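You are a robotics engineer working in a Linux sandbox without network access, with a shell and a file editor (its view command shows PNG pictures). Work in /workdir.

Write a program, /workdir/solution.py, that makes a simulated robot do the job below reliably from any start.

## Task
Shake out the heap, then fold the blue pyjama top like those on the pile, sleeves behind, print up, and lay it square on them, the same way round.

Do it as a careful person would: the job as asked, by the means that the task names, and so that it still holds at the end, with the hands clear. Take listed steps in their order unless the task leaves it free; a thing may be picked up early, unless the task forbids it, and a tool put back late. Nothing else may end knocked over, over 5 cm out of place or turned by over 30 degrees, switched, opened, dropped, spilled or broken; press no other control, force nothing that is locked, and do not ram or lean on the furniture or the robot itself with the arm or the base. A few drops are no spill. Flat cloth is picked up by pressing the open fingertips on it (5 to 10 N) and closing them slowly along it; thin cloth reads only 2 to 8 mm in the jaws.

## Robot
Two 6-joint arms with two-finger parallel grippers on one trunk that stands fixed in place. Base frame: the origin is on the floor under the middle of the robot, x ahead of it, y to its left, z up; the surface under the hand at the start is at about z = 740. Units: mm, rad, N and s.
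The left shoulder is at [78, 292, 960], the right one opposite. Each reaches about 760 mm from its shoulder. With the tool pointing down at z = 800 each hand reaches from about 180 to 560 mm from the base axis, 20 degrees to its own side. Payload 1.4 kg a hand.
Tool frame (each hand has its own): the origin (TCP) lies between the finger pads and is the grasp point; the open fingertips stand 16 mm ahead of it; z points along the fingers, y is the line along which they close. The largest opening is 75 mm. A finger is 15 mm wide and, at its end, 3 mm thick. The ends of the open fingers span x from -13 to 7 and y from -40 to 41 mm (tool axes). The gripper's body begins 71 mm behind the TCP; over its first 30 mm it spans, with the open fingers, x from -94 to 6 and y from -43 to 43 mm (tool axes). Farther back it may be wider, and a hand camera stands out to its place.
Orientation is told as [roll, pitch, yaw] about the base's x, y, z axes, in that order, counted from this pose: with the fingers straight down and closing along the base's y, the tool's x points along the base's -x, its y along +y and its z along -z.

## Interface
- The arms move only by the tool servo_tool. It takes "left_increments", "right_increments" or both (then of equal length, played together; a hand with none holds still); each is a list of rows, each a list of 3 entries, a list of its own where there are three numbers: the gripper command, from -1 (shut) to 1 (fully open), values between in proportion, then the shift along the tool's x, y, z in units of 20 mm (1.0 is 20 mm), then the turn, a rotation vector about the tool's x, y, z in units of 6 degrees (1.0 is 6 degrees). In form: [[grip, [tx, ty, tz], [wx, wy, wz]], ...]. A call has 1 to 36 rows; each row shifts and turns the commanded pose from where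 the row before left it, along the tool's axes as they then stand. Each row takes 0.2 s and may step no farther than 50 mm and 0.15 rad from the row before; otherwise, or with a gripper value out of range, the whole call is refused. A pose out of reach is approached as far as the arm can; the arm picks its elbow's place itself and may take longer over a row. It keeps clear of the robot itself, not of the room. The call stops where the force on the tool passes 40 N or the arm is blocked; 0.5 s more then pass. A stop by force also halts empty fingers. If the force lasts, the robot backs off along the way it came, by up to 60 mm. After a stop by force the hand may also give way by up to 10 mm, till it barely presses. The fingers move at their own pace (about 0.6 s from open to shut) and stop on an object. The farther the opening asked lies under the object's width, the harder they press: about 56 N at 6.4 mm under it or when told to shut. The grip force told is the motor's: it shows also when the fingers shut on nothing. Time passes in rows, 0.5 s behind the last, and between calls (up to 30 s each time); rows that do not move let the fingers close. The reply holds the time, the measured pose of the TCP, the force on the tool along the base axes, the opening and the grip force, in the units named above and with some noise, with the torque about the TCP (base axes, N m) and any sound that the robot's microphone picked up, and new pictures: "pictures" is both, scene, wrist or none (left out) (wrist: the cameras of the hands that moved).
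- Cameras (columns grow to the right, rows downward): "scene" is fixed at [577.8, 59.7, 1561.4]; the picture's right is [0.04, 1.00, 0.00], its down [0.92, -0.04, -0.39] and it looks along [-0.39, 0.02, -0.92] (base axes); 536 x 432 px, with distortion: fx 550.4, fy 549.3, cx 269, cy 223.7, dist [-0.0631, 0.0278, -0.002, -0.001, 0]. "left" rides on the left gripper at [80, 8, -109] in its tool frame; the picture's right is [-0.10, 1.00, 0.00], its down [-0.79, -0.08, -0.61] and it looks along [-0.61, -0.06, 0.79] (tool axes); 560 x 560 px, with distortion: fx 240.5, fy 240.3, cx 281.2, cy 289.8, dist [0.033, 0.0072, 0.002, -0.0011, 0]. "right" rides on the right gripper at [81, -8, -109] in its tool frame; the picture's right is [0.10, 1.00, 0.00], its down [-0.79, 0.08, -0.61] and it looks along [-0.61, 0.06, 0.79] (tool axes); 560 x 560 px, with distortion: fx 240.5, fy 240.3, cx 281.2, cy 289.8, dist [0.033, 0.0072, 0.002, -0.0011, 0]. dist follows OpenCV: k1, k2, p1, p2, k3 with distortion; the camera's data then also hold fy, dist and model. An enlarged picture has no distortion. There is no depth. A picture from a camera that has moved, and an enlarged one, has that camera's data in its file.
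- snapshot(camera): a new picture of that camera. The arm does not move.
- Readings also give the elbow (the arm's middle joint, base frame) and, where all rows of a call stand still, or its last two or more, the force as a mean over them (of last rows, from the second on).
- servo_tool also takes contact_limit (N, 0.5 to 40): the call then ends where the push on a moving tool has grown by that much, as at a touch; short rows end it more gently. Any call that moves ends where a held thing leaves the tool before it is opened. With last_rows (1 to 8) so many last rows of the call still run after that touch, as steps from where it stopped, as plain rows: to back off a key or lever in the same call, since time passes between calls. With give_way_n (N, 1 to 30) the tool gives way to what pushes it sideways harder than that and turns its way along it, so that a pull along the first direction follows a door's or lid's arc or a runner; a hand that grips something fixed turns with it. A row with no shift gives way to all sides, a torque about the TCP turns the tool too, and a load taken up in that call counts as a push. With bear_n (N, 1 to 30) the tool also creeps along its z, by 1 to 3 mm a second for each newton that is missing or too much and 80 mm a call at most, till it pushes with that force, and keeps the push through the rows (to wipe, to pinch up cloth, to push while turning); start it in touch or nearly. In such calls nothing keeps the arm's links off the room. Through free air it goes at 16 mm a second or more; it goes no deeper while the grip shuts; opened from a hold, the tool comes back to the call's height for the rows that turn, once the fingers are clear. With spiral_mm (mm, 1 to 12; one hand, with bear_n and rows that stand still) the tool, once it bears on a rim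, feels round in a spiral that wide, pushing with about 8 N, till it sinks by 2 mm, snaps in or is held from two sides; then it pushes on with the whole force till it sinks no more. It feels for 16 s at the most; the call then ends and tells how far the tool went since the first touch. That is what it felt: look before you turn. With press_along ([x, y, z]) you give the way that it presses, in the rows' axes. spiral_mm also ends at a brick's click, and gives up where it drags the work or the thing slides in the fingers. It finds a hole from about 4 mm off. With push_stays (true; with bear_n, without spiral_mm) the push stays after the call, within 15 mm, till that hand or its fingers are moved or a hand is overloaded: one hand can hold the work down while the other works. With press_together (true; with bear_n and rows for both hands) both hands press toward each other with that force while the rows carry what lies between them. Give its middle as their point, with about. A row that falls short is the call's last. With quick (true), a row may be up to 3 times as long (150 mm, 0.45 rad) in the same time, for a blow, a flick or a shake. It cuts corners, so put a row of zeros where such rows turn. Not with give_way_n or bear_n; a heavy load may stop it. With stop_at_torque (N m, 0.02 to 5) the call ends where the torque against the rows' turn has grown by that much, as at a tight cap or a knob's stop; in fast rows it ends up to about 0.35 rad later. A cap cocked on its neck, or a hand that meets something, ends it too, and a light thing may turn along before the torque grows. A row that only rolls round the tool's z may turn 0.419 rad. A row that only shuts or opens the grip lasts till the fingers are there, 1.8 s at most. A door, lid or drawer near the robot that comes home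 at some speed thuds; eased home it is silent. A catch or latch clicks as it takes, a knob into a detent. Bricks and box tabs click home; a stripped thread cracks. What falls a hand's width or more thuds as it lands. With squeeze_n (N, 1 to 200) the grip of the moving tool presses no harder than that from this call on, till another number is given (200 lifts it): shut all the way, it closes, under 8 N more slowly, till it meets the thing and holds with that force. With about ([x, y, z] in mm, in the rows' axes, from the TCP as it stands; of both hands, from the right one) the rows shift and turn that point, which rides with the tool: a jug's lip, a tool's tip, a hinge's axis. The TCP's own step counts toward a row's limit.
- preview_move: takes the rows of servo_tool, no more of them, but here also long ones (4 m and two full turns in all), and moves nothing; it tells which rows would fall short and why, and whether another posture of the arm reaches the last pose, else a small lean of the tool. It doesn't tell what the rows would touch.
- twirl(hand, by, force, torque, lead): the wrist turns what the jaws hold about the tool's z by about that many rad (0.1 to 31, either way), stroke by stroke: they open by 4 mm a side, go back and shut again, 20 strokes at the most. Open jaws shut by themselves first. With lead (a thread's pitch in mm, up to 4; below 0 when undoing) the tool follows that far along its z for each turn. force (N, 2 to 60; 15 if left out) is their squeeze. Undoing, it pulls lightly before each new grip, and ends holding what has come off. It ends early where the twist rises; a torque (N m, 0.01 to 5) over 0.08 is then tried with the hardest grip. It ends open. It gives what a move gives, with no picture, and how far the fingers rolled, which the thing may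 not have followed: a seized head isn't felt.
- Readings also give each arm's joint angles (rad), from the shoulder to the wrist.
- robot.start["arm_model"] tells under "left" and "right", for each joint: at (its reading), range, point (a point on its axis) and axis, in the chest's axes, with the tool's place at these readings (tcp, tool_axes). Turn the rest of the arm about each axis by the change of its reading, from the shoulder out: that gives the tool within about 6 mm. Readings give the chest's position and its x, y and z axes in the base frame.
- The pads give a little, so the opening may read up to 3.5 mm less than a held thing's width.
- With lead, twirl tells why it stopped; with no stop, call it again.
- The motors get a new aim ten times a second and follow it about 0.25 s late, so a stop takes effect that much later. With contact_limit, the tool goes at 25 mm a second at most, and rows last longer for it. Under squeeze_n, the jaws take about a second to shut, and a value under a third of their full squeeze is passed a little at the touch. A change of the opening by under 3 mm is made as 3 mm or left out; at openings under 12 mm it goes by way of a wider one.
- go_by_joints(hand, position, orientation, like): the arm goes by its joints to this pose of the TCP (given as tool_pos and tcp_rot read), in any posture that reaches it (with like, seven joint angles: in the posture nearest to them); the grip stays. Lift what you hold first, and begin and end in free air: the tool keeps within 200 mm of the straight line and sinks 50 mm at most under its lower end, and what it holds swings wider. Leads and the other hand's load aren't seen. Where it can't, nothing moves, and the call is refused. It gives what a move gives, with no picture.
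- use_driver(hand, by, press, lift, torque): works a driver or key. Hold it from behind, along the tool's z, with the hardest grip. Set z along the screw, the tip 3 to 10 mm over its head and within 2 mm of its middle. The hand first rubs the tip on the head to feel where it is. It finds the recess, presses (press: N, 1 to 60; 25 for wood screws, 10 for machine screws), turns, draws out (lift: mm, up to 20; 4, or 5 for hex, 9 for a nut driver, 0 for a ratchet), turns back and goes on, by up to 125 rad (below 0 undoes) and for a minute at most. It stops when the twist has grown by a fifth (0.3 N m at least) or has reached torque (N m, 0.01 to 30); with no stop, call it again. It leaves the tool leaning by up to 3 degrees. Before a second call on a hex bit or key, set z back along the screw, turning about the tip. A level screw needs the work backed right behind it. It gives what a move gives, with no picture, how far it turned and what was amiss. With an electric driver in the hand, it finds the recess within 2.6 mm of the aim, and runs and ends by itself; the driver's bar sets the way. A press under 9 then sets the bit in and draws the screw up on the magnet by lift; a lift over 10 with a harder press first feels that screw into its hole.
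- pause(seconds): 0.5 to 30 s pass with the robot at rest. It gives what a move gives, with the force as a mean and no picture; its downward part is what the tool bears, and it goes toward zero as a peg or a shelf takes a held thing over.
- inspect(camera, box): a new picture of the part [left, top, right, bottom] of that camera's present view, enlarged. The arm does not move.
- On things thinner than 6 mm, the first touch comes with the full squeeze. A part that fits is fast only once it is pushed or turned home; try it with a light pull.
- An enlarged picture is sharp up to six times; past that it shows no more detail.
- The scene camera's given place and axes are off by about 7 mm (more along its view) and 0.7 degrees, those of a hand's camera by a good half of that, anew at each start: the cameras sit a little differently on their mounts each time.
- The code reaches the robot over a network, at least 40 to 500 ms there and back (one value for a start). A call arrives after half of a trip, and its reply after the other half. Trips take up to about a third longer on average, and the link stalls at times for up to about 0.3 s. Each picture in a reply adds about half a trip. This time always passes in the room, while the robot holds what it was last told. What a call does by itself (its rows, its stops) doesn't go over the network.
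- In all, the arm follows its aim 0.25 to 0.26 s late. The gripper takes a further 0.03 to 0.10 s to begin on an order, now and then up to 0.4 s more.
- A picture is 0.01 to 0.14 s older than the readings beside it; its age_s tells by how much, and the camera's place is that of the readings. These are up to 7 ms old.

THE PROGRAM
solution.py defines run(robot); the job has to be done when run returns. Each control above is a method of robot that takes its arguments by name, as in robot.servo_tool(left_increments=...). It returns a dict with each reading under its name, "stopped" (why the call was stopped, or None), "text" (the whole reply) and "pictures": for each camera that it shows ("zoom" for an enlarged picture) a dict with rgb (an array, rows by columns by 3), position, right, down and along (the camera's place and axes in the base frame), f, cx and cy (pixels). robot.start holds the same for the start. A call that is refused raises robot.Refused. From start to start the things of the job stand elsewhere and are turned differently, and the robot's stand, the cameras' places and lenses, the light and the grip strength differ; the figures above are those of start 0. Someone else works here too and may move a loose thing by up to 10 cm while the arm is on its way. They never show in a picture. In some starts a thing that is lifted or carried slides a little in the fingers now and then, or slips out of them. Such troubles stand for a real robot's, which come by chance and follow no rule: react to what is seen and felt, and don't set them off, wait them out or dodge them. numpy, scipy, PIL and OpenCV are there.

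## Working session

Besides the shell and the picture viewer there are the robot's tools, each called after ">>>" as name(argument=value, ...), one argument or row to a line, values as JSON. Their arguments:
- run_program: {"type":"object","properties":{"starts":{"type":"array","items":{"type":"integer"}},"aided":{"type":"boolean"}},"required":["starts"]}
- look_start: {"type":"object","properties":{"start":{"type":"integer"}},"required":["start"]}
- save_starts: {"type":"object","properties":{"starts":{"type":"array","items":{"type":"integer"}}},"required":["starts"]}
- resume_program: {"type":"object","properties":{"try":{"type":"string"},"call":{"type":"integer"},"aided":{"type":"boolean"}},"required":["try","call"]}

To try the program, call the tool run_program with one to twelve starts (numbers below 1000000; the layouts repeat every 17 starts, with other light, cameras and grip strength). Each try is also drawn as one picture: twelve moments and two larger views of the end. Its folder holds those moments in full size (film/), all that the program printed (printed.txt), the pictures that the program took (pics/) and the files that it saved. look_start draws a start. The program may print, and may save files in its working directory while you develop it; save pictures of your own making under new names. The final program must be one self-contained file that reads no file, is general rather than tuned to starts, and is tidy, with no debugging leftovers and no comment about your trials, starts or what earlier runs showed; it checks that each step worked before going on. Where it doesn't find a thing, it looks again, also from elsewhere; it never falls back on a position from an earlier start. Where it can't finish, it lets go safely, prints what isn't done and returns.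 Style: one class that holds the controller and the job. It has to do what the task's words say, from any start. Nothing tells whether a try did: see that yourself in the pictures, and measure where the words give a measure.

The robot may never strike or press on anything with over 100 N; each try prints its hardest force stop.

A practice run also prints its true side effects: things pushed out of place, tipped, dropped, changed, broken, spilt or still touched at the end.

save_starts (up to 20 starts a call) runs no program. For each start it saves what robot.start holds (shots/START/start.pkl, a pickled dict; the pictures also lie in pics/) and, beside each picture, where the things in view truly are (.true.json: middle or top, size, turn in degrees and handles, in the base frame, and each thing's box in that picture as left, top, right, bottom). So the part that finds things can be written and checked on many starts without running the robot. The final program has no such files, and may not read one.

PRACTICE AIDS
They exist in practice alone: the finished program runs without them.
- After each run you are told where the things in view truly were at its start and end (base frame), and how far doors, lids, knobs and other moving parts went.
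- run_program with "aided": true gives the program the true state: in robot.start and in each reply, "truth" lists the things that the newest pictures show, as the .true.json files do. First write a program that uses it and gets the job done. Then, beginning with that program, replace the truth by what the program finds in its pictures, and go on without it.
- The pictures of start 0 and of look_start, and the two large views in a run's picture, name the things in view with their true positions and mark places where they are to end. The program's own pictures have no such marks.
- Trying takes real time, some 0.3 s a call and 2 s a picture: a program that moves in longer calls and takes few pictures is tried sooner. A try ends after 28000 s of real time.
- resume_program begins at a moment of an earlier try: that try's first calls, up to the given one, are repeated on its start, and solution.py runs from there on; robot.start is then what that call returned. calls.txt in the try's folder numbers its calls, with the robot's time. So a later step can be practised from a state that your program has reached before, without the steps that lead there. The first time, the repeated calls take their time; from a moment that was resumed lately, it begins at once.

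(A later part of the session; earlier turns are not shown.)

```bash
cd /workdir && cat dev/h_job.py dev/z_dev.py dev/exp14.py
```

```text
    # ------------------------------------------------------------------- job

    def see_top(self, guess, s, z):
        """The top's outline from above a guessed frame's place s, and its own frame if its print shows (at height z)."""
        outline = self.find_top(self.look(guess.xy(s, 0)), (TABLE_Z + 2 + z) / 2)
        frames = [frame for frame in (self.print_frame(view, guess, z) for view in outline.views) if frame]
        if not frames:
            return outline, None
        heading = bearing(sum(unit(frame.heading) for frame in frames))
        return outline, Frame(np.mean([frame.xy(*MOON) for frame in frames], axis=0), heading).moved(*-MOON)

    def cuffs(self, outline):
        """The sleeves' ends, the left hand's first: beside the print if that shows, else the outline's farthest points."""
        cells = self.cells_of(outline)
        hull = cv2.convexHull(cells.astype(np.float32))[:, 0].astype(float)
        guess = Frame(cells.mean(axis=0), self.spread_at.heading + 160).moved(*-MOON)
        top = np.ptp(hull, axis=0).max() > 300 and self.print_frame(outline.views[-1], guess, outline.z, 130, 80)
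        if top:
            s, t = top.st(hull).T
            return hull[[np.argmax(side * t - 0.5 * np.abs(s - 105)) for side in (-1, 1)]]
        apart = np.linalg.norm(hull[:, None] - hull, axis=2)
        ends = hull[list(np.unravel_index(apart.argmax(), apart.shape))]
        return ends[np.argsort(ends @ unit(-55))]

    def cuff_grasps(self, outline):
        """Grasps at the cuffs; a cuff that its hand cannot reach is first drawn closer by the other."""
        for _ in range(4):
            ends = self.cuffs(outline)
            axis = bearing(ends[0] - ends[1])
            points = {hand: at_height(Frame(end, axis).xy(*inset), TABLE_Z + 3) for hand, end, inset in zip(HANDS, ends, CUFF_INSETS)}
            reaches = {hand: np.linalg.norm((points[hand] - ARM_BASE[hand])[:2]) for hand in HANDS}
            near, far = sorted(HANDS, key=reaches.get)
            grasps = reaches[far] < CUFF_REACH and self.grasps_at(points, {hand: axis + CUFF_CLOSING for hand in HANDS}, 20)
            if grasps:
                return grasps, outline
            self.park(far)
            self.pinch(self.grasps_at({near: points[far]}, {near: axis + CUFF_CLOSING}, 30), outline, 30, hover=120)
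            toward = bearing(self.spread_at.xy(450, 130 if far == "left" else -130) - points[far][:2])
            goal = points[far][:2] + np.clip(reaches[far] - 580, 60, 190) * unit(toward)
            self.carry(self.ways_through([({near: points[far] + UP * 25}, 15), ({near: at_height(goal, TABLE_Z + 14)}, 15)], twist=40), step=25)
            self.let_go([near], rise=110)
            outline = self.find_top(self.look(ends.mean(axis=0)))
        raise Setback("the top cannot be reached as it lies")

    def shake_out(self, outline):
        """Lifts the top by its cuffs, stretches and shakes it, and lays it on its front with the hem far and free."""
        self.pinch(*self.cuff_grasps(outline), CUFF_OPENING, hover=120, force=6)
        frame, spins = self.spread_at, (0, CUFF_SPIN)
        self.carry({hand: raised(self.aim(hand), 120) for hand in HANDS})
        self.carry(self.pair(frame, [(450, 260, 30)], 350, 15, spins), by_joints=True)
        for width in (420, 460, 500):
            self.carry(self.pair(frame, [(440, 350, 35)], width, 15, spins), settle=1)
            if width - self.hands_apart() > 22:
                break
        width = min(width, self.hands_apart() + 10)
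        self.shake(80, 2)
        self.carry(self.pair(frame, CUFF_LAY[:1], width, 15, spins), step=35, settle=2)
        self.carry(self.pair(frame, CUFF_LAY[1:], width, 15, spins), step=38)
        self.let_go(opening=30)
        return self.find_top(self.look(frame.xy(450, 0)))

    def spread(self, outline):
        """Lifts the top by the corners of its hem and lays it flat on its back."""
        frame = self.spread_at
        cells = frame.st(self.cells_of(outline))
        cells = cells[cells[:, 0] > cells[:, 0].max() - 110]
        corners = np.array([cells[np.argmax(cells @ (1, 0.8 * side))] for side in (1, -1)])
        hem = Frame(frame.xy(*corners.mean(axis=0)), frame.heading + bearing(corners[0] - corners[1]) - 90)
        width = np.linalg.norm(corners[0] - corners[1])
        self.note("hem", corners.round().tolist(), round(width))
        if not 270 < width < 340:
            raise Setback("the hem does not lie free")
        points = self.abreast(hem, [(-HEM_INSET[0], 2, 0)], width - 2 * HEM_INSET[1])[0][0]
        self.pinch(self.grasps_at(points, {hand: hem.heading + HEM_CLOSING for hand in HANDS}, 25), outline, HEM_OPENING, force=6)
        width = self.hands_apart() + HEM_TAUT
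        self.carry(self.ways_through(self.abreast(frame, [(560, 150, 30), (460, 400, 45)], width - 20), heading=frame.heading, twist=25))
        self.carry(self.ways_through(self.abreast(frame, [(460, 480, 55)], width), heading=frame.heading, twist=25), settle=1)
        self.note("hem width", round(width), round(self.hands_apart()))
        self.shake(80, 2)
        self.lay(self.ways_through(self.abreast(frame, HEM_LAY, width), heading=frame.heading, twist=25), 4)

    def lay(self, ways, rest):
        """Carries the top to the start of ways, lets it come to rest, lays it along them and lets go."""
        self.carry({hand: way[0] for hand, way in ways.items()}, step=35, settle=rest)
        self.carry({hand: way[1:] for hand, way in ways.items()}, step=30, settle=1)
        self.let_go()

    def halve(self, leeway):
        """Lifts the flat top by its sides at half its length, and lays it down with the lower half behind."""
        outline, top = self.see_top(self.spread_at.moved(HEM_LAY[-1][0] + 405, 0, 180), 200, TABLE_Z + 6)
        if top is None:
            raise Setback("the print does not show")
        cells = top.st(self.cells_of(outline))
        sides = np.array([np.percentile(np.r_[0, cells[np.abs(cells[:, 0] - s) < 6, 1]], (0, 100)) for s in (250, 280, 310)]).mean(axis=0)
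        self.note("FLAT", round(top.heading), "s", cells[:, 0].min().round(), cells[:, 0].max().round(), "sides", sides)
        if max(np.abs(sides - (-153, 153)).max(), cells[:, 0].min() - 10, 395 - cells[:, 0].max()) > 22 * leeway:
            raise Setback("the top does not lie flat")
        middle = top.moved(HALF_LENGTH, sides.mean(), 180 + MID_SKEW)
        points = self.abreast(middle, [(0, 2, 0)], np.ptp(sides) - 2 * MID_INSET)[0][0]
        self.pinch(self.grasps_at(points, {hand: middle.heading for hand in HANDS}, 25), outline, MID_OPENING,
                   mark=(top, TABLE_Z + 6, top.heading))
        width = self.hands_apart() + MID_TAUT
        self.carry(self.ways_through(self.abreast(middle, [(0, 100, 15), (0, 200, 25), (0, 290, 30)], width), twist=25), step=40)
        self.shake(40, 1)
        self.note("mid width", round(np.ptp(sides) - 2 * MID_INSET), round(width), round(self.hands_apart()))
        self.lay(self.ways_through(self.abreast(self.halve_at, HALF_LAY, width), wrap(self.halve_at.heading - middle.heading), twist=25), 3)

    def see_half(self, leeway):
        """The halved top's outline, its frame, its print's frame and its length from the collar to the fold."""
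        outline, printed = self.see_top(self.halve_at.moved(228, 0, 180), 120, TABLE_Z + 14)
        if printed is None:
            raise Setback("the print does not show")
        cells, across = printed.st(self.cells_of(outline)), np.arange(-90, 91, 10)
        slope, length = np.polyfit(across, [cells[np.abs(cells[:, 1] - t) < 5, 0].max(initial=0) for t in across], 1)
        skew = np.degrees(np.arctan(slope))
        top = printed.moved(*MOON, -skew / 2).moved(*-MOON)
        cells = top.st(self.cells_of(outline))
        body = cells[np.abs(cells[:, 1]) < SIDE_FOLD, 0]
        self.note("HALF L", round(length), "skew", round(skew, 1), "packet", cells.min(axis=0).round(), cells.max(axis=0).round(), "body", body.min().round())
        if max(abs(length - 217) / 16, abs(skew) / 8, abs(body.min()) / 22) > leeway:
            raise Setback("the fold across the top is not straight")
        return outline, top, printed, length

    def pile_offsets(self):
        """How far across the pile each hand finds it from where the right one saw it."""
        self.park("right")
        off = self.pile.st(self.see_pile(self.pile, hand="left").origin)
        self.note("left offset", off)
        return {"left": at_height(np.clip(off[1], -20, 20) * OFFSET_GAIN * unit(self.pile.heading + 90), 0), "right": np.zeros(3)}

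    def fold_onto_pile(self, leeway):
        """Lifts the halved top along one side's fold, so that this sleeve hangs behind, and lays it on the pile over the other."""
        offsets = self.pile_offsets()
        outline, top, printed, length = self.see_half(1.5 * leeway)
        cells = top.st(self.cells_of(outline))
        # The pinch at the shoulder has to catch the hem below it too.
        ends = {"right": np.clip(2 * length - 416, 26, 50) + SHOULDER_INSET,
                "left": cells[np.abs(cells[:, 1] - SIDE_FOLD) < 6, 0].max() - FOLD_INSET}
        points = {hand: at_height(top.xy(ends[hand], SIDE_FOLD), TABLE_Z + 3) for hand in HANDS}
        self.pinch(self.grasps_at(points, {hand: top.heading + 90 for hand in HANDS}), outline, LINE_OPENING, spread=30,
                   mark=(printed, TABLE_Z + 14, top.heading + 90))
        middle, width = (ends["left"] + ends["right"]) / 2, self.hands_apart() + LINE_TAUT
        line = top.moved(middle, SIDE_FOLD, -90)
        self.carry(self.ways_through(self.abreast(line, [(5, 60, 10), (30, 200, 20), (40, 340, 30)], width), twist=25), step=40)
        if LINE_SHAKE:
            self.shake(LINE_SHAKE, 2)
        across = self.pile.moved(length / 2 - middle + LAY_FORWARD, 0, 90)
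        self.carry(self.ways_through(self.abreast(across, [(-80, 345, 30)], width, PILE_Z), wrap(across.heading - line.heading), twist=25), settle=2)
        self.note("line width", ends, round(width), round(self.hands_apart()))
        stations = [({hand: point + offsets[hand] for hand, point in points.items()}, tilt)
                    for points, tilt in self.abreast(across, PILE_LAY, width, PILE_Z)]
        self.carry(self.ways_through(stations, heading=across.heading, twist=25), step=25, settle=1)
        self.jaws(HANDS, 25)
        self.move({hand: backed(self.aim(hand), 30) for hand in HANDS}, step=20)
        self.move(self.ways_through([({hand: tips_of(self.aim(hand)) + at_height(30 * unit(across.heading + side * 90), 70)
                                       for hand, side in zip(HANDS, (1, -1))}, 10)], twist=40), step=30)

    def inspect_result(self):
        """How far the folded top's edges (fold, collar, and both sides) lie outside those of the pile."""
        self.park("left")
        view, grid = self.look_down(self.pile.origin), self.pile.grid((-220, 220), (-220, 220))
        cells = grid.cells((self.patches([view], grid, (PILE_Z + 6, PILE_Z + 20), "top") + [np.ones(grid.shape, bool)])[0])
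        self.note("RESULT", cells.min(axis=0), cells.max(axis=0), "area", len(cells) * 4)

    def put_down(self):
        """Lays whatever the hands still hold on the table, lets go and lifts both hands clear."""
        place = self.spread_at.moved(330, 0) if self.pile is self.home else self.halve_at
        stations = self.abreast(place, [(180, 260, 30), (30, 30, 10)], np.clip(self.hands_apart(), 200, 280))
        holding = [hand for hand in HANDS if self.holds(hand)]
        for hand in HANDS:
            if hand not in holding:
                self.jaws([hand], 40.0)
                self.move({hand: raised(self.aim(hand), max(TABLE_Z + 120 - self.aim(hand)[0][2], 1))})
                self.park(hand)
        if holding:
            self.move(self.ways_through([({hand: points[hand] for hand in holding}, tilt) for points, tilt in stations], twist=90), step=30)
            self.let_go(holding, 40.0, 110)

    def work(self):
        outline = self.survey()
        self.plan_layout()
        for leeway in (1.0, 1.2, 1.5, 2.0):
            try:
                self.spread(self.shake_out(outline))
                self.halve(leeway)
                self.see_half(leeway)
                self.fetch_pile()
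                self.fold_onto_pile(leeway)
                break
            except Setback as setback:
                self.note("SETBACK", setback)
                self.put_down()
                if self.pile is not self.home:
                    self.return_pile(False)
                outline = self.find_top(self.look(self.spread_at.xy(480, 0)))
        else:
            raise Unfinished("the top is not folded")
        self.inspect_result()
        self.return_pile(True)
        self.park("right")

import os, time, pickle
np.set_printoptions(precision=1, suppress=True, linewidth=200, legacy='1.25')
KNOWN = ['t', 'chest position', 'chest axes', 'stops so far'] + [h + '_' + k for h in HANDS for k in ('tool_pos', 'tcp_rot', 'ft_force', 'moment', 'finger_gap', 'gripper_force', 'joint angles', 'elbow', 'mean force')]
class Dev(TopFolder):
    def __init__(s, robot):
        s.logf = open('log.txt', 'w'); s.t0 = time.time(); s.nd = 0; s.seen = {}; s.track = []
        s.N = int(os.getcwd().split('start')[-1].split('_')[0])
        super().__init__(robot)
    def log(s, *a):
        s.logf.write(' '.join(str(x) for x in a) + '\n'); s.logf.flush()
    note = log
    def play(s, paths, **kw):
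        ok = super().play(paths, **kw); L = s.reply
        for t in L.get('truth', []): s.seen[next((k for k in ('blue', 'orange', 'green') if k in t['name']), 'x')] = t
        if len(next(iter(paths.values()))) <= 36:
            s.log('t %.1f real %d' % (L['t'], time.time() - s.t0), [l for l in L['text'].split('\n') if l.split(':')[0] not in KNOWN and 'joints allow' not in l] or '',
              *['| %s %s e%s F%s g%s' % (h[0], np.round(p[-1][0]).astype(int), np.round(s.pose(h)[0] - p[-1][0]).astype(int), np.round(L[h+'_ft_force']).astype(int), L[h+'_finger_gap']) for h, p in paths.items()])
        return ok
    def dump(s, name, views, F, **extra):
        s.nd += 1; views = [dict({k: x for k, x in v.items() if k != 'masks'}, rgb=v['rgb'].astype(np.float16)) for v in views]
        state = {k: (('F', v.origin, v.heading) if isinstance(v, Frame) else v) for k, v in s.__dict__.items() if k not in ('robot', 'logf', 'reply', 'views', 'down', 'pushes_home')}
        pickle.dump(dict(state=state, views=views, truth=dict(s.seen), frame=(F.origin, F.heading), **extra), open('%02d_%s.pkl' % (s.nd, name), 'wb'))
    def true(s, key='orange'):
        t = s.seen.get(key); return t and Frame(t['centre'], t['yaw'] + 90)
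    def shake_out(s, *a):
        r = super().shake_out(*a); s.dump('flap', r.views, s.spread_at); return r
    def see_top(s, guess, at, z):
        O, F = super().see_top(guess, at, z); s.dump('flat' if at > 150 else 'hem', O.views, F or guess); t = s.seen.get('blue')
        if t and F: s.log('TRUE neck', F.st(np.array(t['neck'])).round(), 'own', F.st(np.array(t['own_corners'])).round().astype(int).tolist(), 'top', t['top_z'])
        return O, F
    def cuffs(s, O):
        r = super().cuffs(O); s.dump('cuffs', O.views, Frame(r.mean(0), 0).moved(-210, 0), ends=r); s.log('cuffs', r.round().tolist()); return r
    def look_down(s, *a, **k):
        s.down = super().look_down(*a, **k); return s.down
    def see_pile(s, near, covered=False, hand='right'):
        try: Q = super().see_pile(near, covered, hand)
        except Unfinished: s.dump('pile', [s.down] if hasattr(s, 'down') else [], near.moved(114.5, 0, 180)); raise
        T, G = s.true(), s.true('green'); s.dump('push' if covered else 'pile', [s.down], (T or Q).moved(114.5, 0, 180))
        if T and G: s.log('PILE', hand, 'true', T.origin, T.heading, 'seen', T.st(Q.origin), round(wrap(Q.heading - T.heading)), 'green', T.st(G.origin), G.heading - T.heading)
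        if covered: s.score('score')
        if T and G: s.track.append((getattr(s, 'last_push', None), np.r_[T.origin, T.heading], np.r_[G.origin, G.heading], np.r_[Q.origin, Q.heading])); s.last_push = None; pickle.dump(s.track, open('track.pkl', 'wb'))
        return Q
    def score(s, tag):
        t, Q = s.seen.get('blue'), s.true()
        if t and Q: s.log(tag, 'corners', Q.st(np.array(t['corners'])).round().astype(int).tolist(), 'neck', Q.st(np.array(t['neck'])).round(), 'top', t['top_z'], 'own', Q.st(np.array(t['own_corners'])).round().astype(int).tolist())
    def inspect_result(s):
        r = super().inspect_result(); s.dump('end', [s.down], s.pile.moved(114.5, 0, 180)); s.score('SCORE'); return r
    def plan_layout(s):
        super().plan_layout(); s.log('LAYOUT', *[(F.origin.round(), round(F.heading)) for F in (s.home, s.spread_at.moved(500, 0), s.halve_at.moved(114, 0), s.pile_at)], [int(t[1]) for t in s.table])
def run(robot):
    s = Exp(robot); V = VAR.get(s.N, {}); s.log(s.N, V); globals().update(V)
    try: s.work()
    except Exception as e:
        import traceback; s.log('EXC', repr(e)[:200], [(f.name, f.lineno) for f in traceback.extract_tb(e.__traceback__)])
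FORCE, PUSH = None, True
class Exp(Dev):
    def halve(s, leeway):
        if FORCE == 'flat' and leeway == 1: return super().halve(0)
        super().halve(leeway)
    def see_half(s, leeway):
        return super().see_half(0 if FORCE == 'half' and leeway == 1 else leeway)
    def return_pile(s, covered):
        if PUSH or not covered: super().return_pile(covered)
LONG = dict(HEM_LAY=[(755, 465, 80), (730, 425, 75), (625, 320, 60), (510, 205, 45), (400, 100, 30), (308, 14, 10)])
S2 = dict(PILE_LAY=[(-58, 305, 30), (17, 250, 35), (115, 196, 45), (88, 192, 45), (50, 125, 40), (8, 68, 40), (-35, 32, 45), (-70, 14, 45)])
I = lambda n: dict(HEM_INSET=(n, 20)); SH = dict(LINE_SHAKE=60)
VAR = {0: I(6), 2: dict(I(12), **S2), 3: dict(I(6), **LONG, **SH), 4: dict(I(12), **LONG, **S2), 5: dict(I(0), **SH), 6: dict(I(6), **S2, FORCE='flat', PUSH=False),
       7: dict(I(6), **LONG), 9: I(12), 11: dict(I(12), FORCE='half', PUSH=False), 12: dict(I(0), **S2, **LONG), 14: dict(I(6), **S2, **SH), 15: dict(I(12), **LONG, **SH)}
```

```bash
cd /workdir; for s in 0 2 3 6 12; do echo "== $s"; grep -n -B14 -A3 "line width" runs/029_start$s/log.txt | cut -c1-220; done
```

```text
== 0
80-left offset [ 5.3 20.8]
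81-t 169.3 real 689  | l [ 282  220 1110] e[7 0 3] F[ 2 -2  3] g26.4 | r [ 336  -45 1110] e[-2  0  2] F[-4 -4 -6] g75.0
82-TRUE neck [ 6. -3.] own [[24, -155], [71, 122], [118, 151], [153, -191]] top 778.0
83-HALF L 224 skew 1.4 packet [   9. -190.] [225. 175.] body 9.0
84-t 173.7 real 695  | l [410 163 830] e[2 3 8] F[-1  1  1] g44.4 | r [504  21 830] e[-4 -1  3] F[-3 -2  0] g44.1
85-mark [2.7 1.1] -1.1
86-shift left [-3. -2.] [2.3 1.7] 0.98
87-mark [-7.1 -2.9] 2.6
88-shift right [ 1. -6.] [-5.2 -5.6] 1.0
89-t 176.4 real 698  | l [411 167 782] e[2 0 8] F[ 0 -1  2] g44.4 | r [501   7 782] e[-2  0  5] F[-2  0  2] g44.1
90-t 178.0 real 705  | l [410 166 748] e[ 5  0 12] F[0 0 4] g44.4 | r [502   7 748] e[ 1  3 15] F[-2  0  3] g44.1
91-t 184.1 real 762  | l [410 166 744] e[ 5 -1 14] F[0 0 6] g7.5 | r [502   7 733] e[ 6  9 28] F[-5 -2  7] g3.9
92-t 187.4 real 791  | l [ 432  195 1097] e[ 2 -3 -2] F[-3  0 -4] g6.9 | r [ 533   37 1093] e[ -4   1 -22] F[-6 -4 -6] g3.6
93-t 190.9 real 815  | l [ 338 -240 1139] e[ 6  5 -4] F[-4 11 -9] g4.5 | r [ 452 -388 1144] e[ -2   9 -12] F[0 0 0] g3.6
94:line width {'right': 52.72281699659476, 'left': 206.06450343126215} 174 165
95-t 197.7 real 877  | l [ 354 -232  811] e[ 8 -2 13] F[ 3 -9  1] g4.5 | r [ 460 -389  810] e[0 5 1] F[2 1 2] g3.6
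96-t 198.9 real 889  | l [ 354 -232  811] e[ 7 -1 12] F[-1  7  1] g24.6 | r [ 460 -389  810] e[-1  5  0] F[0 1 1] g24.6
97-t 200.1 real 900  | l [ 335 -224  833] e[ 3  1 -9] F[ 4 -9 -2] g24.6 | r [ 445 -400  834] e[ 2 -1 -4] F[ 3  0 -2] g24.6
== 2
80-left offset [-5.2 -6. ]
81-t 170.6 real 683  | l [ 270  183 1110] e[ 3 -1 -1] F[ 1 -1  2] g26.0 | r [ 296 -108 1110] e[-4 -4 -2] F[-1 -2 -4] g74.9
82-TRUE neck [13. -9.] own [[26, -166], [40, 59], [75, 183], [106, -179]] top 779.0
83-HALF L 219 skew -0.0 packet [   4. -211.] [220. 200.] body 4.0
84-t 175.4 real 689  | l [373  99 830] e[3 3 6] F[0 0 2] g44.0 | r [454 -51 830] e[-2  0  2] F[-4 -3  1] g43.9
85-mark [-6.3 -3.6] 0.2
86-shift left [-3. -3.] [-6.2 -3.9] 0.98
87-mark [ 1.6 -0.9] 0.4
88-shift right [1. 0.] [1.  0.3] 0.98
89-t 177.8 real 692  | l [364 100 782] e[4 3 5] F[ 0 -1  1] g44.0 | r [457 -56 782] e[2 2 7] F[-2  0  1] g43.9
90-t 179.3 real 699  | l [361  98 748] e[ 6  0 13] F[-2  3 10] g44.0 | r [456 -57 748] e[ 5  3 14] F[0 1 4] g43.8
91-t 185.4 real 756  | l [361  98 747] e[14 -6 14] F[-1  2  8] g5.1 | r [456 -57 739] e[17 10 22] F[0 2 8] g6.4
92-t 188.2 real 783  | l [ 402  124 1097] e[-2 -4  0] F[-2  1 -3] g4.9 | r [ 484  -39 1095] e[-2 -1  2] F[-8 -7 -8] g4.9
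93-t 191.0 real 803  | l [ 344 -176 1141] e[-3  3 -2] F[-3  5 -5] g4.8 | r [ 370 -360 1141] e[ 3  3 -5] F[2 2 1] g5.0
94:line width {'right': 46.0, 'left': 200.22008502683627} 169 169
95-t 197.5 real 867  | l [ 347 -180  811] e[ 9 -1  1] F[ 4 -9 -1] g4.8 | r [ 379 -360  810] e[3 3 1] F[ 3 -1 -2] g4.9
96-t 199.4 real 885  | l [ 347 -180  811] e[12 -1  2] F[0 0 0] g24.7 | r [ 379 -360  810] e[3 2 1] F[ 2 -1 -1] g24.9
97-t 200.8 real 894  | l [ 330 -170  834] e[ 3  0 -7] F[ 2 -5 -1] g24.7 | r [ 362 -365  834] e[2 2 0] F[ 0  1 -3] g24.9
== 3
80-t 177.7 real 673  | l [ 282  220 1110] e[ 1 -5  1] F[ 2 -2  2] g26.2 | r [ 336  -45 1110] e[-1  2  4] F[-3 -2 -4] g74.9
81-TRUE neck [14. -6.] own [[43, -167], [55, 108], [113, 156], [127, -204]] top 775.0
82-HALF L 209 skew -2.2 packet [   5. -227.] [213. 198.] body 5.0
83-t 182.7 real 680  | l [402 157 830] e[1 2 6] F[ 1 -1  3] g44.5 | r [485  19 830] e[-4  3  7] F[-8 -4  0] g44.1
84-mark [-8.8  6.7] -0.0
85-shift left [-8.  8.] [-6.5  3. ] 0.97
86-mark [ 4.5 -6.5] -0.4
87-shift right [ 3. -8.] [ 2.1 -2.7] 0.99
88-t 185.3 real 685  | l [393 164 782] e[2 0 6] F[ 1 -1  3] g44.5 | r [490  10 782] e[0 3 9] F[-1  0  1] g44.1
89-t 186.9 real 692  | l [392 164 748] e[ 4  0 13] F[-2  1  8] g44.5 | r [491   8 748] e[ 2  2 14] F[0 1 2] g44.1
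90-t 193.2 real 751  | l [392 164 747] e[ 8 -3 14] F[-2  1  8] g6.1 | r [491   8 732] e[ 7  9 27] F[3 1 7] g6.8
91-t 196.4 real 790  | l [ 425  189 1097] e[-1  0 -1] F[-5  2 -5] g6.1 | r [ 516   29 1093] e[  0   3 -14] F[-2 -3 -3] g6.1
92-t 198.1 real 804  | l [ 425  189 1097] e[-1 -1  1] F[-6  3 -7] g6.1 | r [ 516   29 1093] e[-7  0  3] F[-5 -5 -4] g3.4
93-t 201.4 real 829  | l [ 338 -187 1141] e[ 0  2 -1] F[-3  6 -6] g6.1 | r [ 409 -361 1142] e[ 1  1 -6] F[ 1  2 -2] g3.0
94:line width {'right': 46.0, 'left': 189.565082354531} 171 173
95-t 208.0 real 890  | l [ 344 -190  811] e[4 0 8] F[ 1 -4  2] g5.7 | r [ 417 -362  810] e[0 3 3] F[0 0 4] g3.0
96-t 209.3 real 903  | l [ 344 -190  811] e[3 0 7] F[ 1 -1  1] g24.7 | r [ 417 -362  810] e[0 3 3] F[1 1 2] g25.1
97-t 210.5 real 912  | l [ 327 -184  835] e[ -1   2 -10] F[ 2  0 -1] g24.7 | r [ 402 -374  833] e[-2  5 -5] F[ 1  1 -3] g25.1
== 6
124-left offset [-1.4 -3.6]
125-t 232.7 real 955  | l [ 282  220 1110] e[ 6 -2  1] F[ 2 -2  3] g25.9 | r [ 336  -45 1110] e[-2  0  0] F[-3 -3 -3] g74.9
126-TRUE neck [17. -1.] own [[13, -137], [53, 152], [92, 231], [129, -194]] top 772.0
127-HALF L 220 skew 1.1 packet [   6. -211.] [221. 229.] body 6.0
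128-t 236.6 real 961  | l [408 160 830] e[3 2 6] F[0 0 2] g43.9 | r [507  23 829] e[-6 -3  1] F[-8 -4 -1] g43.9
129-mark [-7.1 -2.2] -0.6
130-shift left [-4. -1.] [-6.3 -3.3] 0.98
131-mark [0.4 1.3] 2.8
132-shift right [1. 0.] [1.1 0.3] 1.0
133-t 238.7 real 965  | l [400 159 782] e[4 2 8] F[0 0 1] g43.9 | r [511  14 781] e[-1  0  8] F[-1 -1  1] g43.9
134-t 240.1 real 973  | l [397 158 748] e[ 5  2 12] F[-1  1  6] g43.9 | r [512  14 747] e[ 1  3 14] F[-1  0  4] g43.9
135-t 246.2 real 1027  | l [397 158 746] e[ 7  0 14] F[0 1 7] g6.7 | r [512  14 732] e[ 4 10 28] F[-4 -2  7] g3.1
136-t 249.2 real 1050  | l [ 428  193 1097] e[ 1 -3  0] F[-7  2 -9] g4.1 | r [ 535   41 1092] e[ -3   4 -19] F[-6 -5 -5] g2.9
137-t 252.1 real 1070  | l [ 351 -184 1141] e[ 1  3 -2] F[ 2 -1 -1] g3.8 | r [ 459 -339 1141] e[-1  5 -6] F[1 1 0] g2.9
138:line width {'right': 46.0, 'left': 199.7112241677343} 174 171
139-t 258.7 real 1116  | l [ 355 -188  811] e[ 1 -3  8] F[ 1 -1  1] g3.8 | r [ 468 -338  811] e[-2  3 -5] F[ 3  1 -1] g2.9
140-t 259.7 real 1123  | l [ 355 -188  811] e[ 1 -2  8] F[-2  5  1] g24.7 | r [ 468 -338  811] e[-3  3 -5] F[ 4  0 -2] g25.0
141-t 260.9 real 1130  | l [ 336 -184  834] e[  2   0 -11] F[  4 -15  -1] g25.0 | r [ 456 -353  834] e[ 0 -1 -6] F[ 2 -1 -4] g25.0
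== 12
79-left offset [-12.2 -15.1]
80-t 164.8 real 687  | l [ 282  220 1110] e[ 3 -1  4] F[ 2 -2  2] g26.1 | r [ 336  -45 1110] e[-3 -2 -3] F[-2 -3 -6] g75.0
81-TRUE neck [ 16. -14.] own [[38, -148], [93, 81], [107, 171], [139, -164]] top 774.0
82-HALF L 221 skew 2.1 packet [  11. -208.] [222. 180.] body 11.0
83-t 170.9 real 694  | l [406 167 830] e[4 4 6] F[1 0 1] g44.1 | r [494  17 830] e[-2  0  3] F[-2  0  2] g44.0
84-mark [-12.6  -3.4] 1.2
85-shift left [-11.   9.] [-15.1   0.7] 0.97
86-mark [2.9 1.2] -3.1
87-shift right [ 1. -3.] [3.3 0.7] 1.0
88-t 173.2 real 699  | l [389 170 782] e[4 3 5] F[1 2 2] g44.1 | r [500  11 782] e[-3  3  5] F[-1 -1  1] g44.0
89-t 174.6 real 705  | l [387 168 748] e[ 5  2 13] F[-1  1  8] g44.1 | r [502   9 748] e[ 2  4 12] F[4 1 3] g44.0
90-t 177.2 real 722  | l [387 168 747] e[ 6  0 13] F[-3  1  8] g4.3 | r [502   9 730] e[ 5  9 28] F[-5 -2  7] g2.7
91-t 180.4 real 744  | l [ 427  201 1097] e[  2  -2 -10] F[-4  3 -7] g4.2 | r [ 526   26 1093] e[ -1   0 -17] F[5 3 3] g2.7
92-t 183.5 real 763  | l [ 348 -218 1140] e[-3  6 -5] F[ 1  0 -2] g4.1 | r [ 443 -397 1143] e[-2 10 -9] F[-3  4 -4] g2.7
93:line width {'right': 46.28895774546493, 'left': 203.9275559834832} 188 184
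94-t 190.2 real 831  | l [ 345 -226  811] e[1 0 8] F[-2  8  1] g3.9 | r [ 450 -398  810] e[-2  5 -3] F[ 3 -1 -1] g2.7
95-t 191.2 real 842  | l [ 345 -226  811] e[ 1 -1  8] F[0 0 1] g24.9 | r [ 450 -398  810] e[-2  5 -3] F[ 1  0 -2] g24.7
96-t 192.2 real 851  | l [ 326 -220  834] e[-1  3 -9] F[  5 -12   0] g24.9 | r [ 435 -408  834] e[ 1  0 -2] F[ 4  0 -4] g24.7
```

```bash
cd /workdir && cat dev/st.py; cat dev/fake.py | head -120; ls runs | tail -30
```

```text
exec(open('/workdir/dev/off.py').read())
# usage: st.py run 'starts|*' 'name[:i],...' [res] [cols]   (i = index among the dumps of that name)
run=sys.argv[1]; starts=sys.argv[2].split(',') if sys.argv[2]!='*' else sorted([d.split('start')[1] for d in glob.glob(f'runs/{run}_start*')],key=lambda k:int(k.split('_')[0])); names=sys.argv[3].split(','); res=float(sys.argv[4]) if len(sys.argv)>4 else 2
ims=[]
for k in starts:
    for n in names:
        n,_,i=n.partition(':'); fs=sorted(glob.glob(f'runs/{run}_start{k}/[0-9]*_{n}.pkl'))
        if i: fs=fs[int(i):][:1]
        if not fs: ims.append(np.zeros((10,10,3),np.uint8)); continue
        for f in fs:
            s,d=revive(f); F=Frame(*d['frame']); sr,tr,z,k_=((-70,300),(-185,185),785 if n=='pile' else 800,.711) if n in('end','pile','push') else ((200,720),(-260,260),744,1) if n=='flap' else ((-146,374),(-260,260),750,1) if n=='hem' else ((-50,470),(-260,260),744,1)
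            g=Frame(F.origin,F.heading,sr,tr,res*k_); P=g.points(z); acc=0; W=0
            for v in d['views']:
                u,w=s.project(v,P); ok=cv2.remap(s.colours(v)['clear'].astype(np.uint8),u,w,cv2.INTER_NEAREST)*1e9/np.linalg.norm(P-v['position'],axis=-1)**3; ok=(ok/10)**16+1e-60*(u>0)
                acc=acc+cv2.remap(v['rgb'],u,w,cv2.INTER_CUBIC)*ok[...,None]; W=W+ok
            im=((acc/np.maximum(W,1e-90)[...,None]).clip(0,2)**0.8*235).clip(0,255).astype(np.uint8)
            c=lambda a,b:(int((b-tr[0])/g.cell),int((a-sr[0])/g.cell))
            if n in('end','pile','push'): cv2.rectangle(im,c(0,-95),c(229,95),(255,60,60),1)
            for e,col in zip(d.get('ends',[]),((255,0,0),(0,255,0))): cv2.circle(im,c(*F.st(e)),4,col,1)
            ims.append(label(im[::-1,::-1],f'{k} {os.path.basename(f)[:-4]}'))
save('tmp/a.png',grid(ims,int(sys.argv[5]) if len(sys.argv)>5 else 6))
"""dry run of solution.py against a kinematic stand-in with recorded pictures (catches crashes only)"""
import sys, os, pickle, numpy as np
from scipy.spatial.transform import Rotation as Rot
N=int(sys.argv[1]); d=f'/workdir/tmp/dry_start{N}'; os.makedirs(d,exist_ok=True); os.chdir(d)
G={}; exec(compile(open('/workdir/solution.py').read(),'solution.py','exec'),G)
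import cv2
st=pickle.load(open(f'/workdir/shots/{N%17}/start.pkl','rb')); R0=np.diag([-1.,1,-1])
class Fake:
    class Refused(Exception): pass
    def __init__(s):
        s.start=st; s.p={h:(np.array(st[h+'_tool_pos']),Rot.from_euler('xyz',st[h+'_tcp_rot']).as_matrix()@R0) for h in ('left','right')}; s.t=0; s.g=dict(left=75,right=75)
    def rep(s,cams=()):
        r=dict(st,text='',stopped=None,t=s.t,pictures={c:st['pictures'][c] for c in cams},truth=[])
        for h,(p,R) in s.p.items(): r[h+'_tool_pos']=p.tolist(); r[h+'_tcp_rot']=Rot.from_matrix(R@R0).as_euler('xyz').tolist(); r[h+'_finger_gap']=max(3,s.g[h])
        return r
    def servo_tool(s,pictures=None,quick=False,**k):
        for h in s.p:
            rows=k.get(h+'_increments')
            if not rows: continue
            assert len(rows)<=36; p,R=s.p[h]
            for g,t,w in rows:
                assert np.linalg.norm(t)*20<=(150 if quick else 50) and np.linalg.norm(w)*np.radians(6)<=(.45 if quick else .15),(t,w)
                p=p+R@np.array(t)*20; R=R@Rot.from_rotvec(np.array(w)*np.radians(6)).as_matrix(); s.g[h]=(g+1)*37.5
                q=G['joints_for'](h,(p,R))
                if q is None or (q<G['JOINT_MIN']).any() or (q>G['JOINT_MAX']).any(): print('ROW OUT',s.t,h,p.round(),None if q is None else q.round(2))
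            s.p[h]=p,R; n=len(rows)
        s.t+=n*.2+.5
        return s.rep(dict(both=('scene','left','right'),wrist=('left','right'),scene=('scene',)).get(pictures,()))
    def snapshot(s,camera): return s.rep([camera])

LY=pickle.load(open('/workdir/tmp/layouts.pkl','rb'))[N%17]; Frame=G['Frame']; E=G['Exp']; W=dict(pile=Frame(LY['home'],LY['home'][2]))
def shape(F,f):
    g=Frame(F.xy(200,0),0,(-500,500),(-500,500)); a,b=F.st(g.points(0)).transpose(2,0,1); return G['Outline'](g,f(a,b),744,[None])
shirt=lambda a,b:((a>np.maximum(0.53*(abs(b)-53),0))&(a<410)&(abs(b)<153))|((a>90)&(a<180)&(abs(b)<220))
def survey(s):
    s.table=LY['table']; s.home=s.pile=W['pile']; s.room_yaw=0; s.look_down(s.home.origin); g=Frame(LY['heap'].mean(0),0); m=np.zeros(g.shape,np.uint8)
    cv2.fillConvexPoly(m,cv2.convexHull(((g.st(LY['heap'])+400)/2)[:,::-1].astype(np.int32)),1); W['heap']=m; W['g']=g; return G['Outline'](g,m>0,744,[None])
def find_top(s,views,z=0):
    import inspect; s.views=views
    if inspect.stack()[1].function=='cuff_grasps':
        g=W['g']; p=G['tips_of'](W['drop']); cv2.line(W['heap'],(200,200),tuple(((g.st(p)+400)/2)[::-1].astype(int).tolist()),1,12); return G['Outline'](g,W['heap']>0,744,[None])
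    return shape(s.spread_at,lambda a,b:(a>350)&(a<630)&(abs(b)<152))
def see_top(s,guess,at,z): s.views=s.look(guess.xy(at,0)); return shape(guess,shirt if at>150 else lambda a,b:shirt(a,b)&(a<226)),guess
def see_pile(s,near,covered=False,hand='right'): s.look_down(near.origin,hand); return W['pile']
def wrapm(name,after):
    old=getattr(E,name)
    def f(s,*a,**k): r=old(s,*a,**k); after(s,r,*a); return r
    setattr(E,name,f)
wrapm('draw_pile',lambda s,r,p,goal:W.update(pile=goal)); wrapm('next_push',lambda s,r,*a:r and W.update(pile=r[2])); wrapm('let_go',lambda s,r,*a:W.update(drop=s.aim('left')))
E.survey=survey; E.find_top=find_top; E.see_top=see_top; E.see_pile=see_pile; E.print_frame=lambda s,v,g,*a:g if v else None; E.locate=lambda s,v:v; E.find_lines=lambda s,v:v; E.outline_shift=lambda s,*a:(np.zeros(2),1.); E.dump=lambda *a,**k:None
op=E.play; GAP=[999,0]
def play(s,paths,**k):
    g=s.least_gap(paths)
    if g<GAP[0]: GAP[:]=g,f.t
    return op(s,paths,**k)
E.play=play
f=Fake(); G['run'](f); L=open('log.txt').read().split('\n'); print(N,'t',round(f.t),'gap',np.round(GAP),'pushes',sum(l.startswith('push to') for l in L),[l for l in L if l.startswith('EXC')])
027_start10
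027_start3
027_start4
027_start5
027_start6
027_start8
028_start0
028_start1
028_start10
028_start12
028_start13
028_start16
028_start2
028_start3
028_start4
028_start5
028_start7
028_start8
029_start0
029_start11
029_start12
029_start14
029_start15
029_start2
029_start3
029_start4
029_start5
029_start6
029_start7
029_start9
```

```bash
cd /workdir && OMP_NUM_THREADS=1 python3 dev/st.py 029 '*' 'hem:-1,end' 1.6 6
```

```text
(no output)
```

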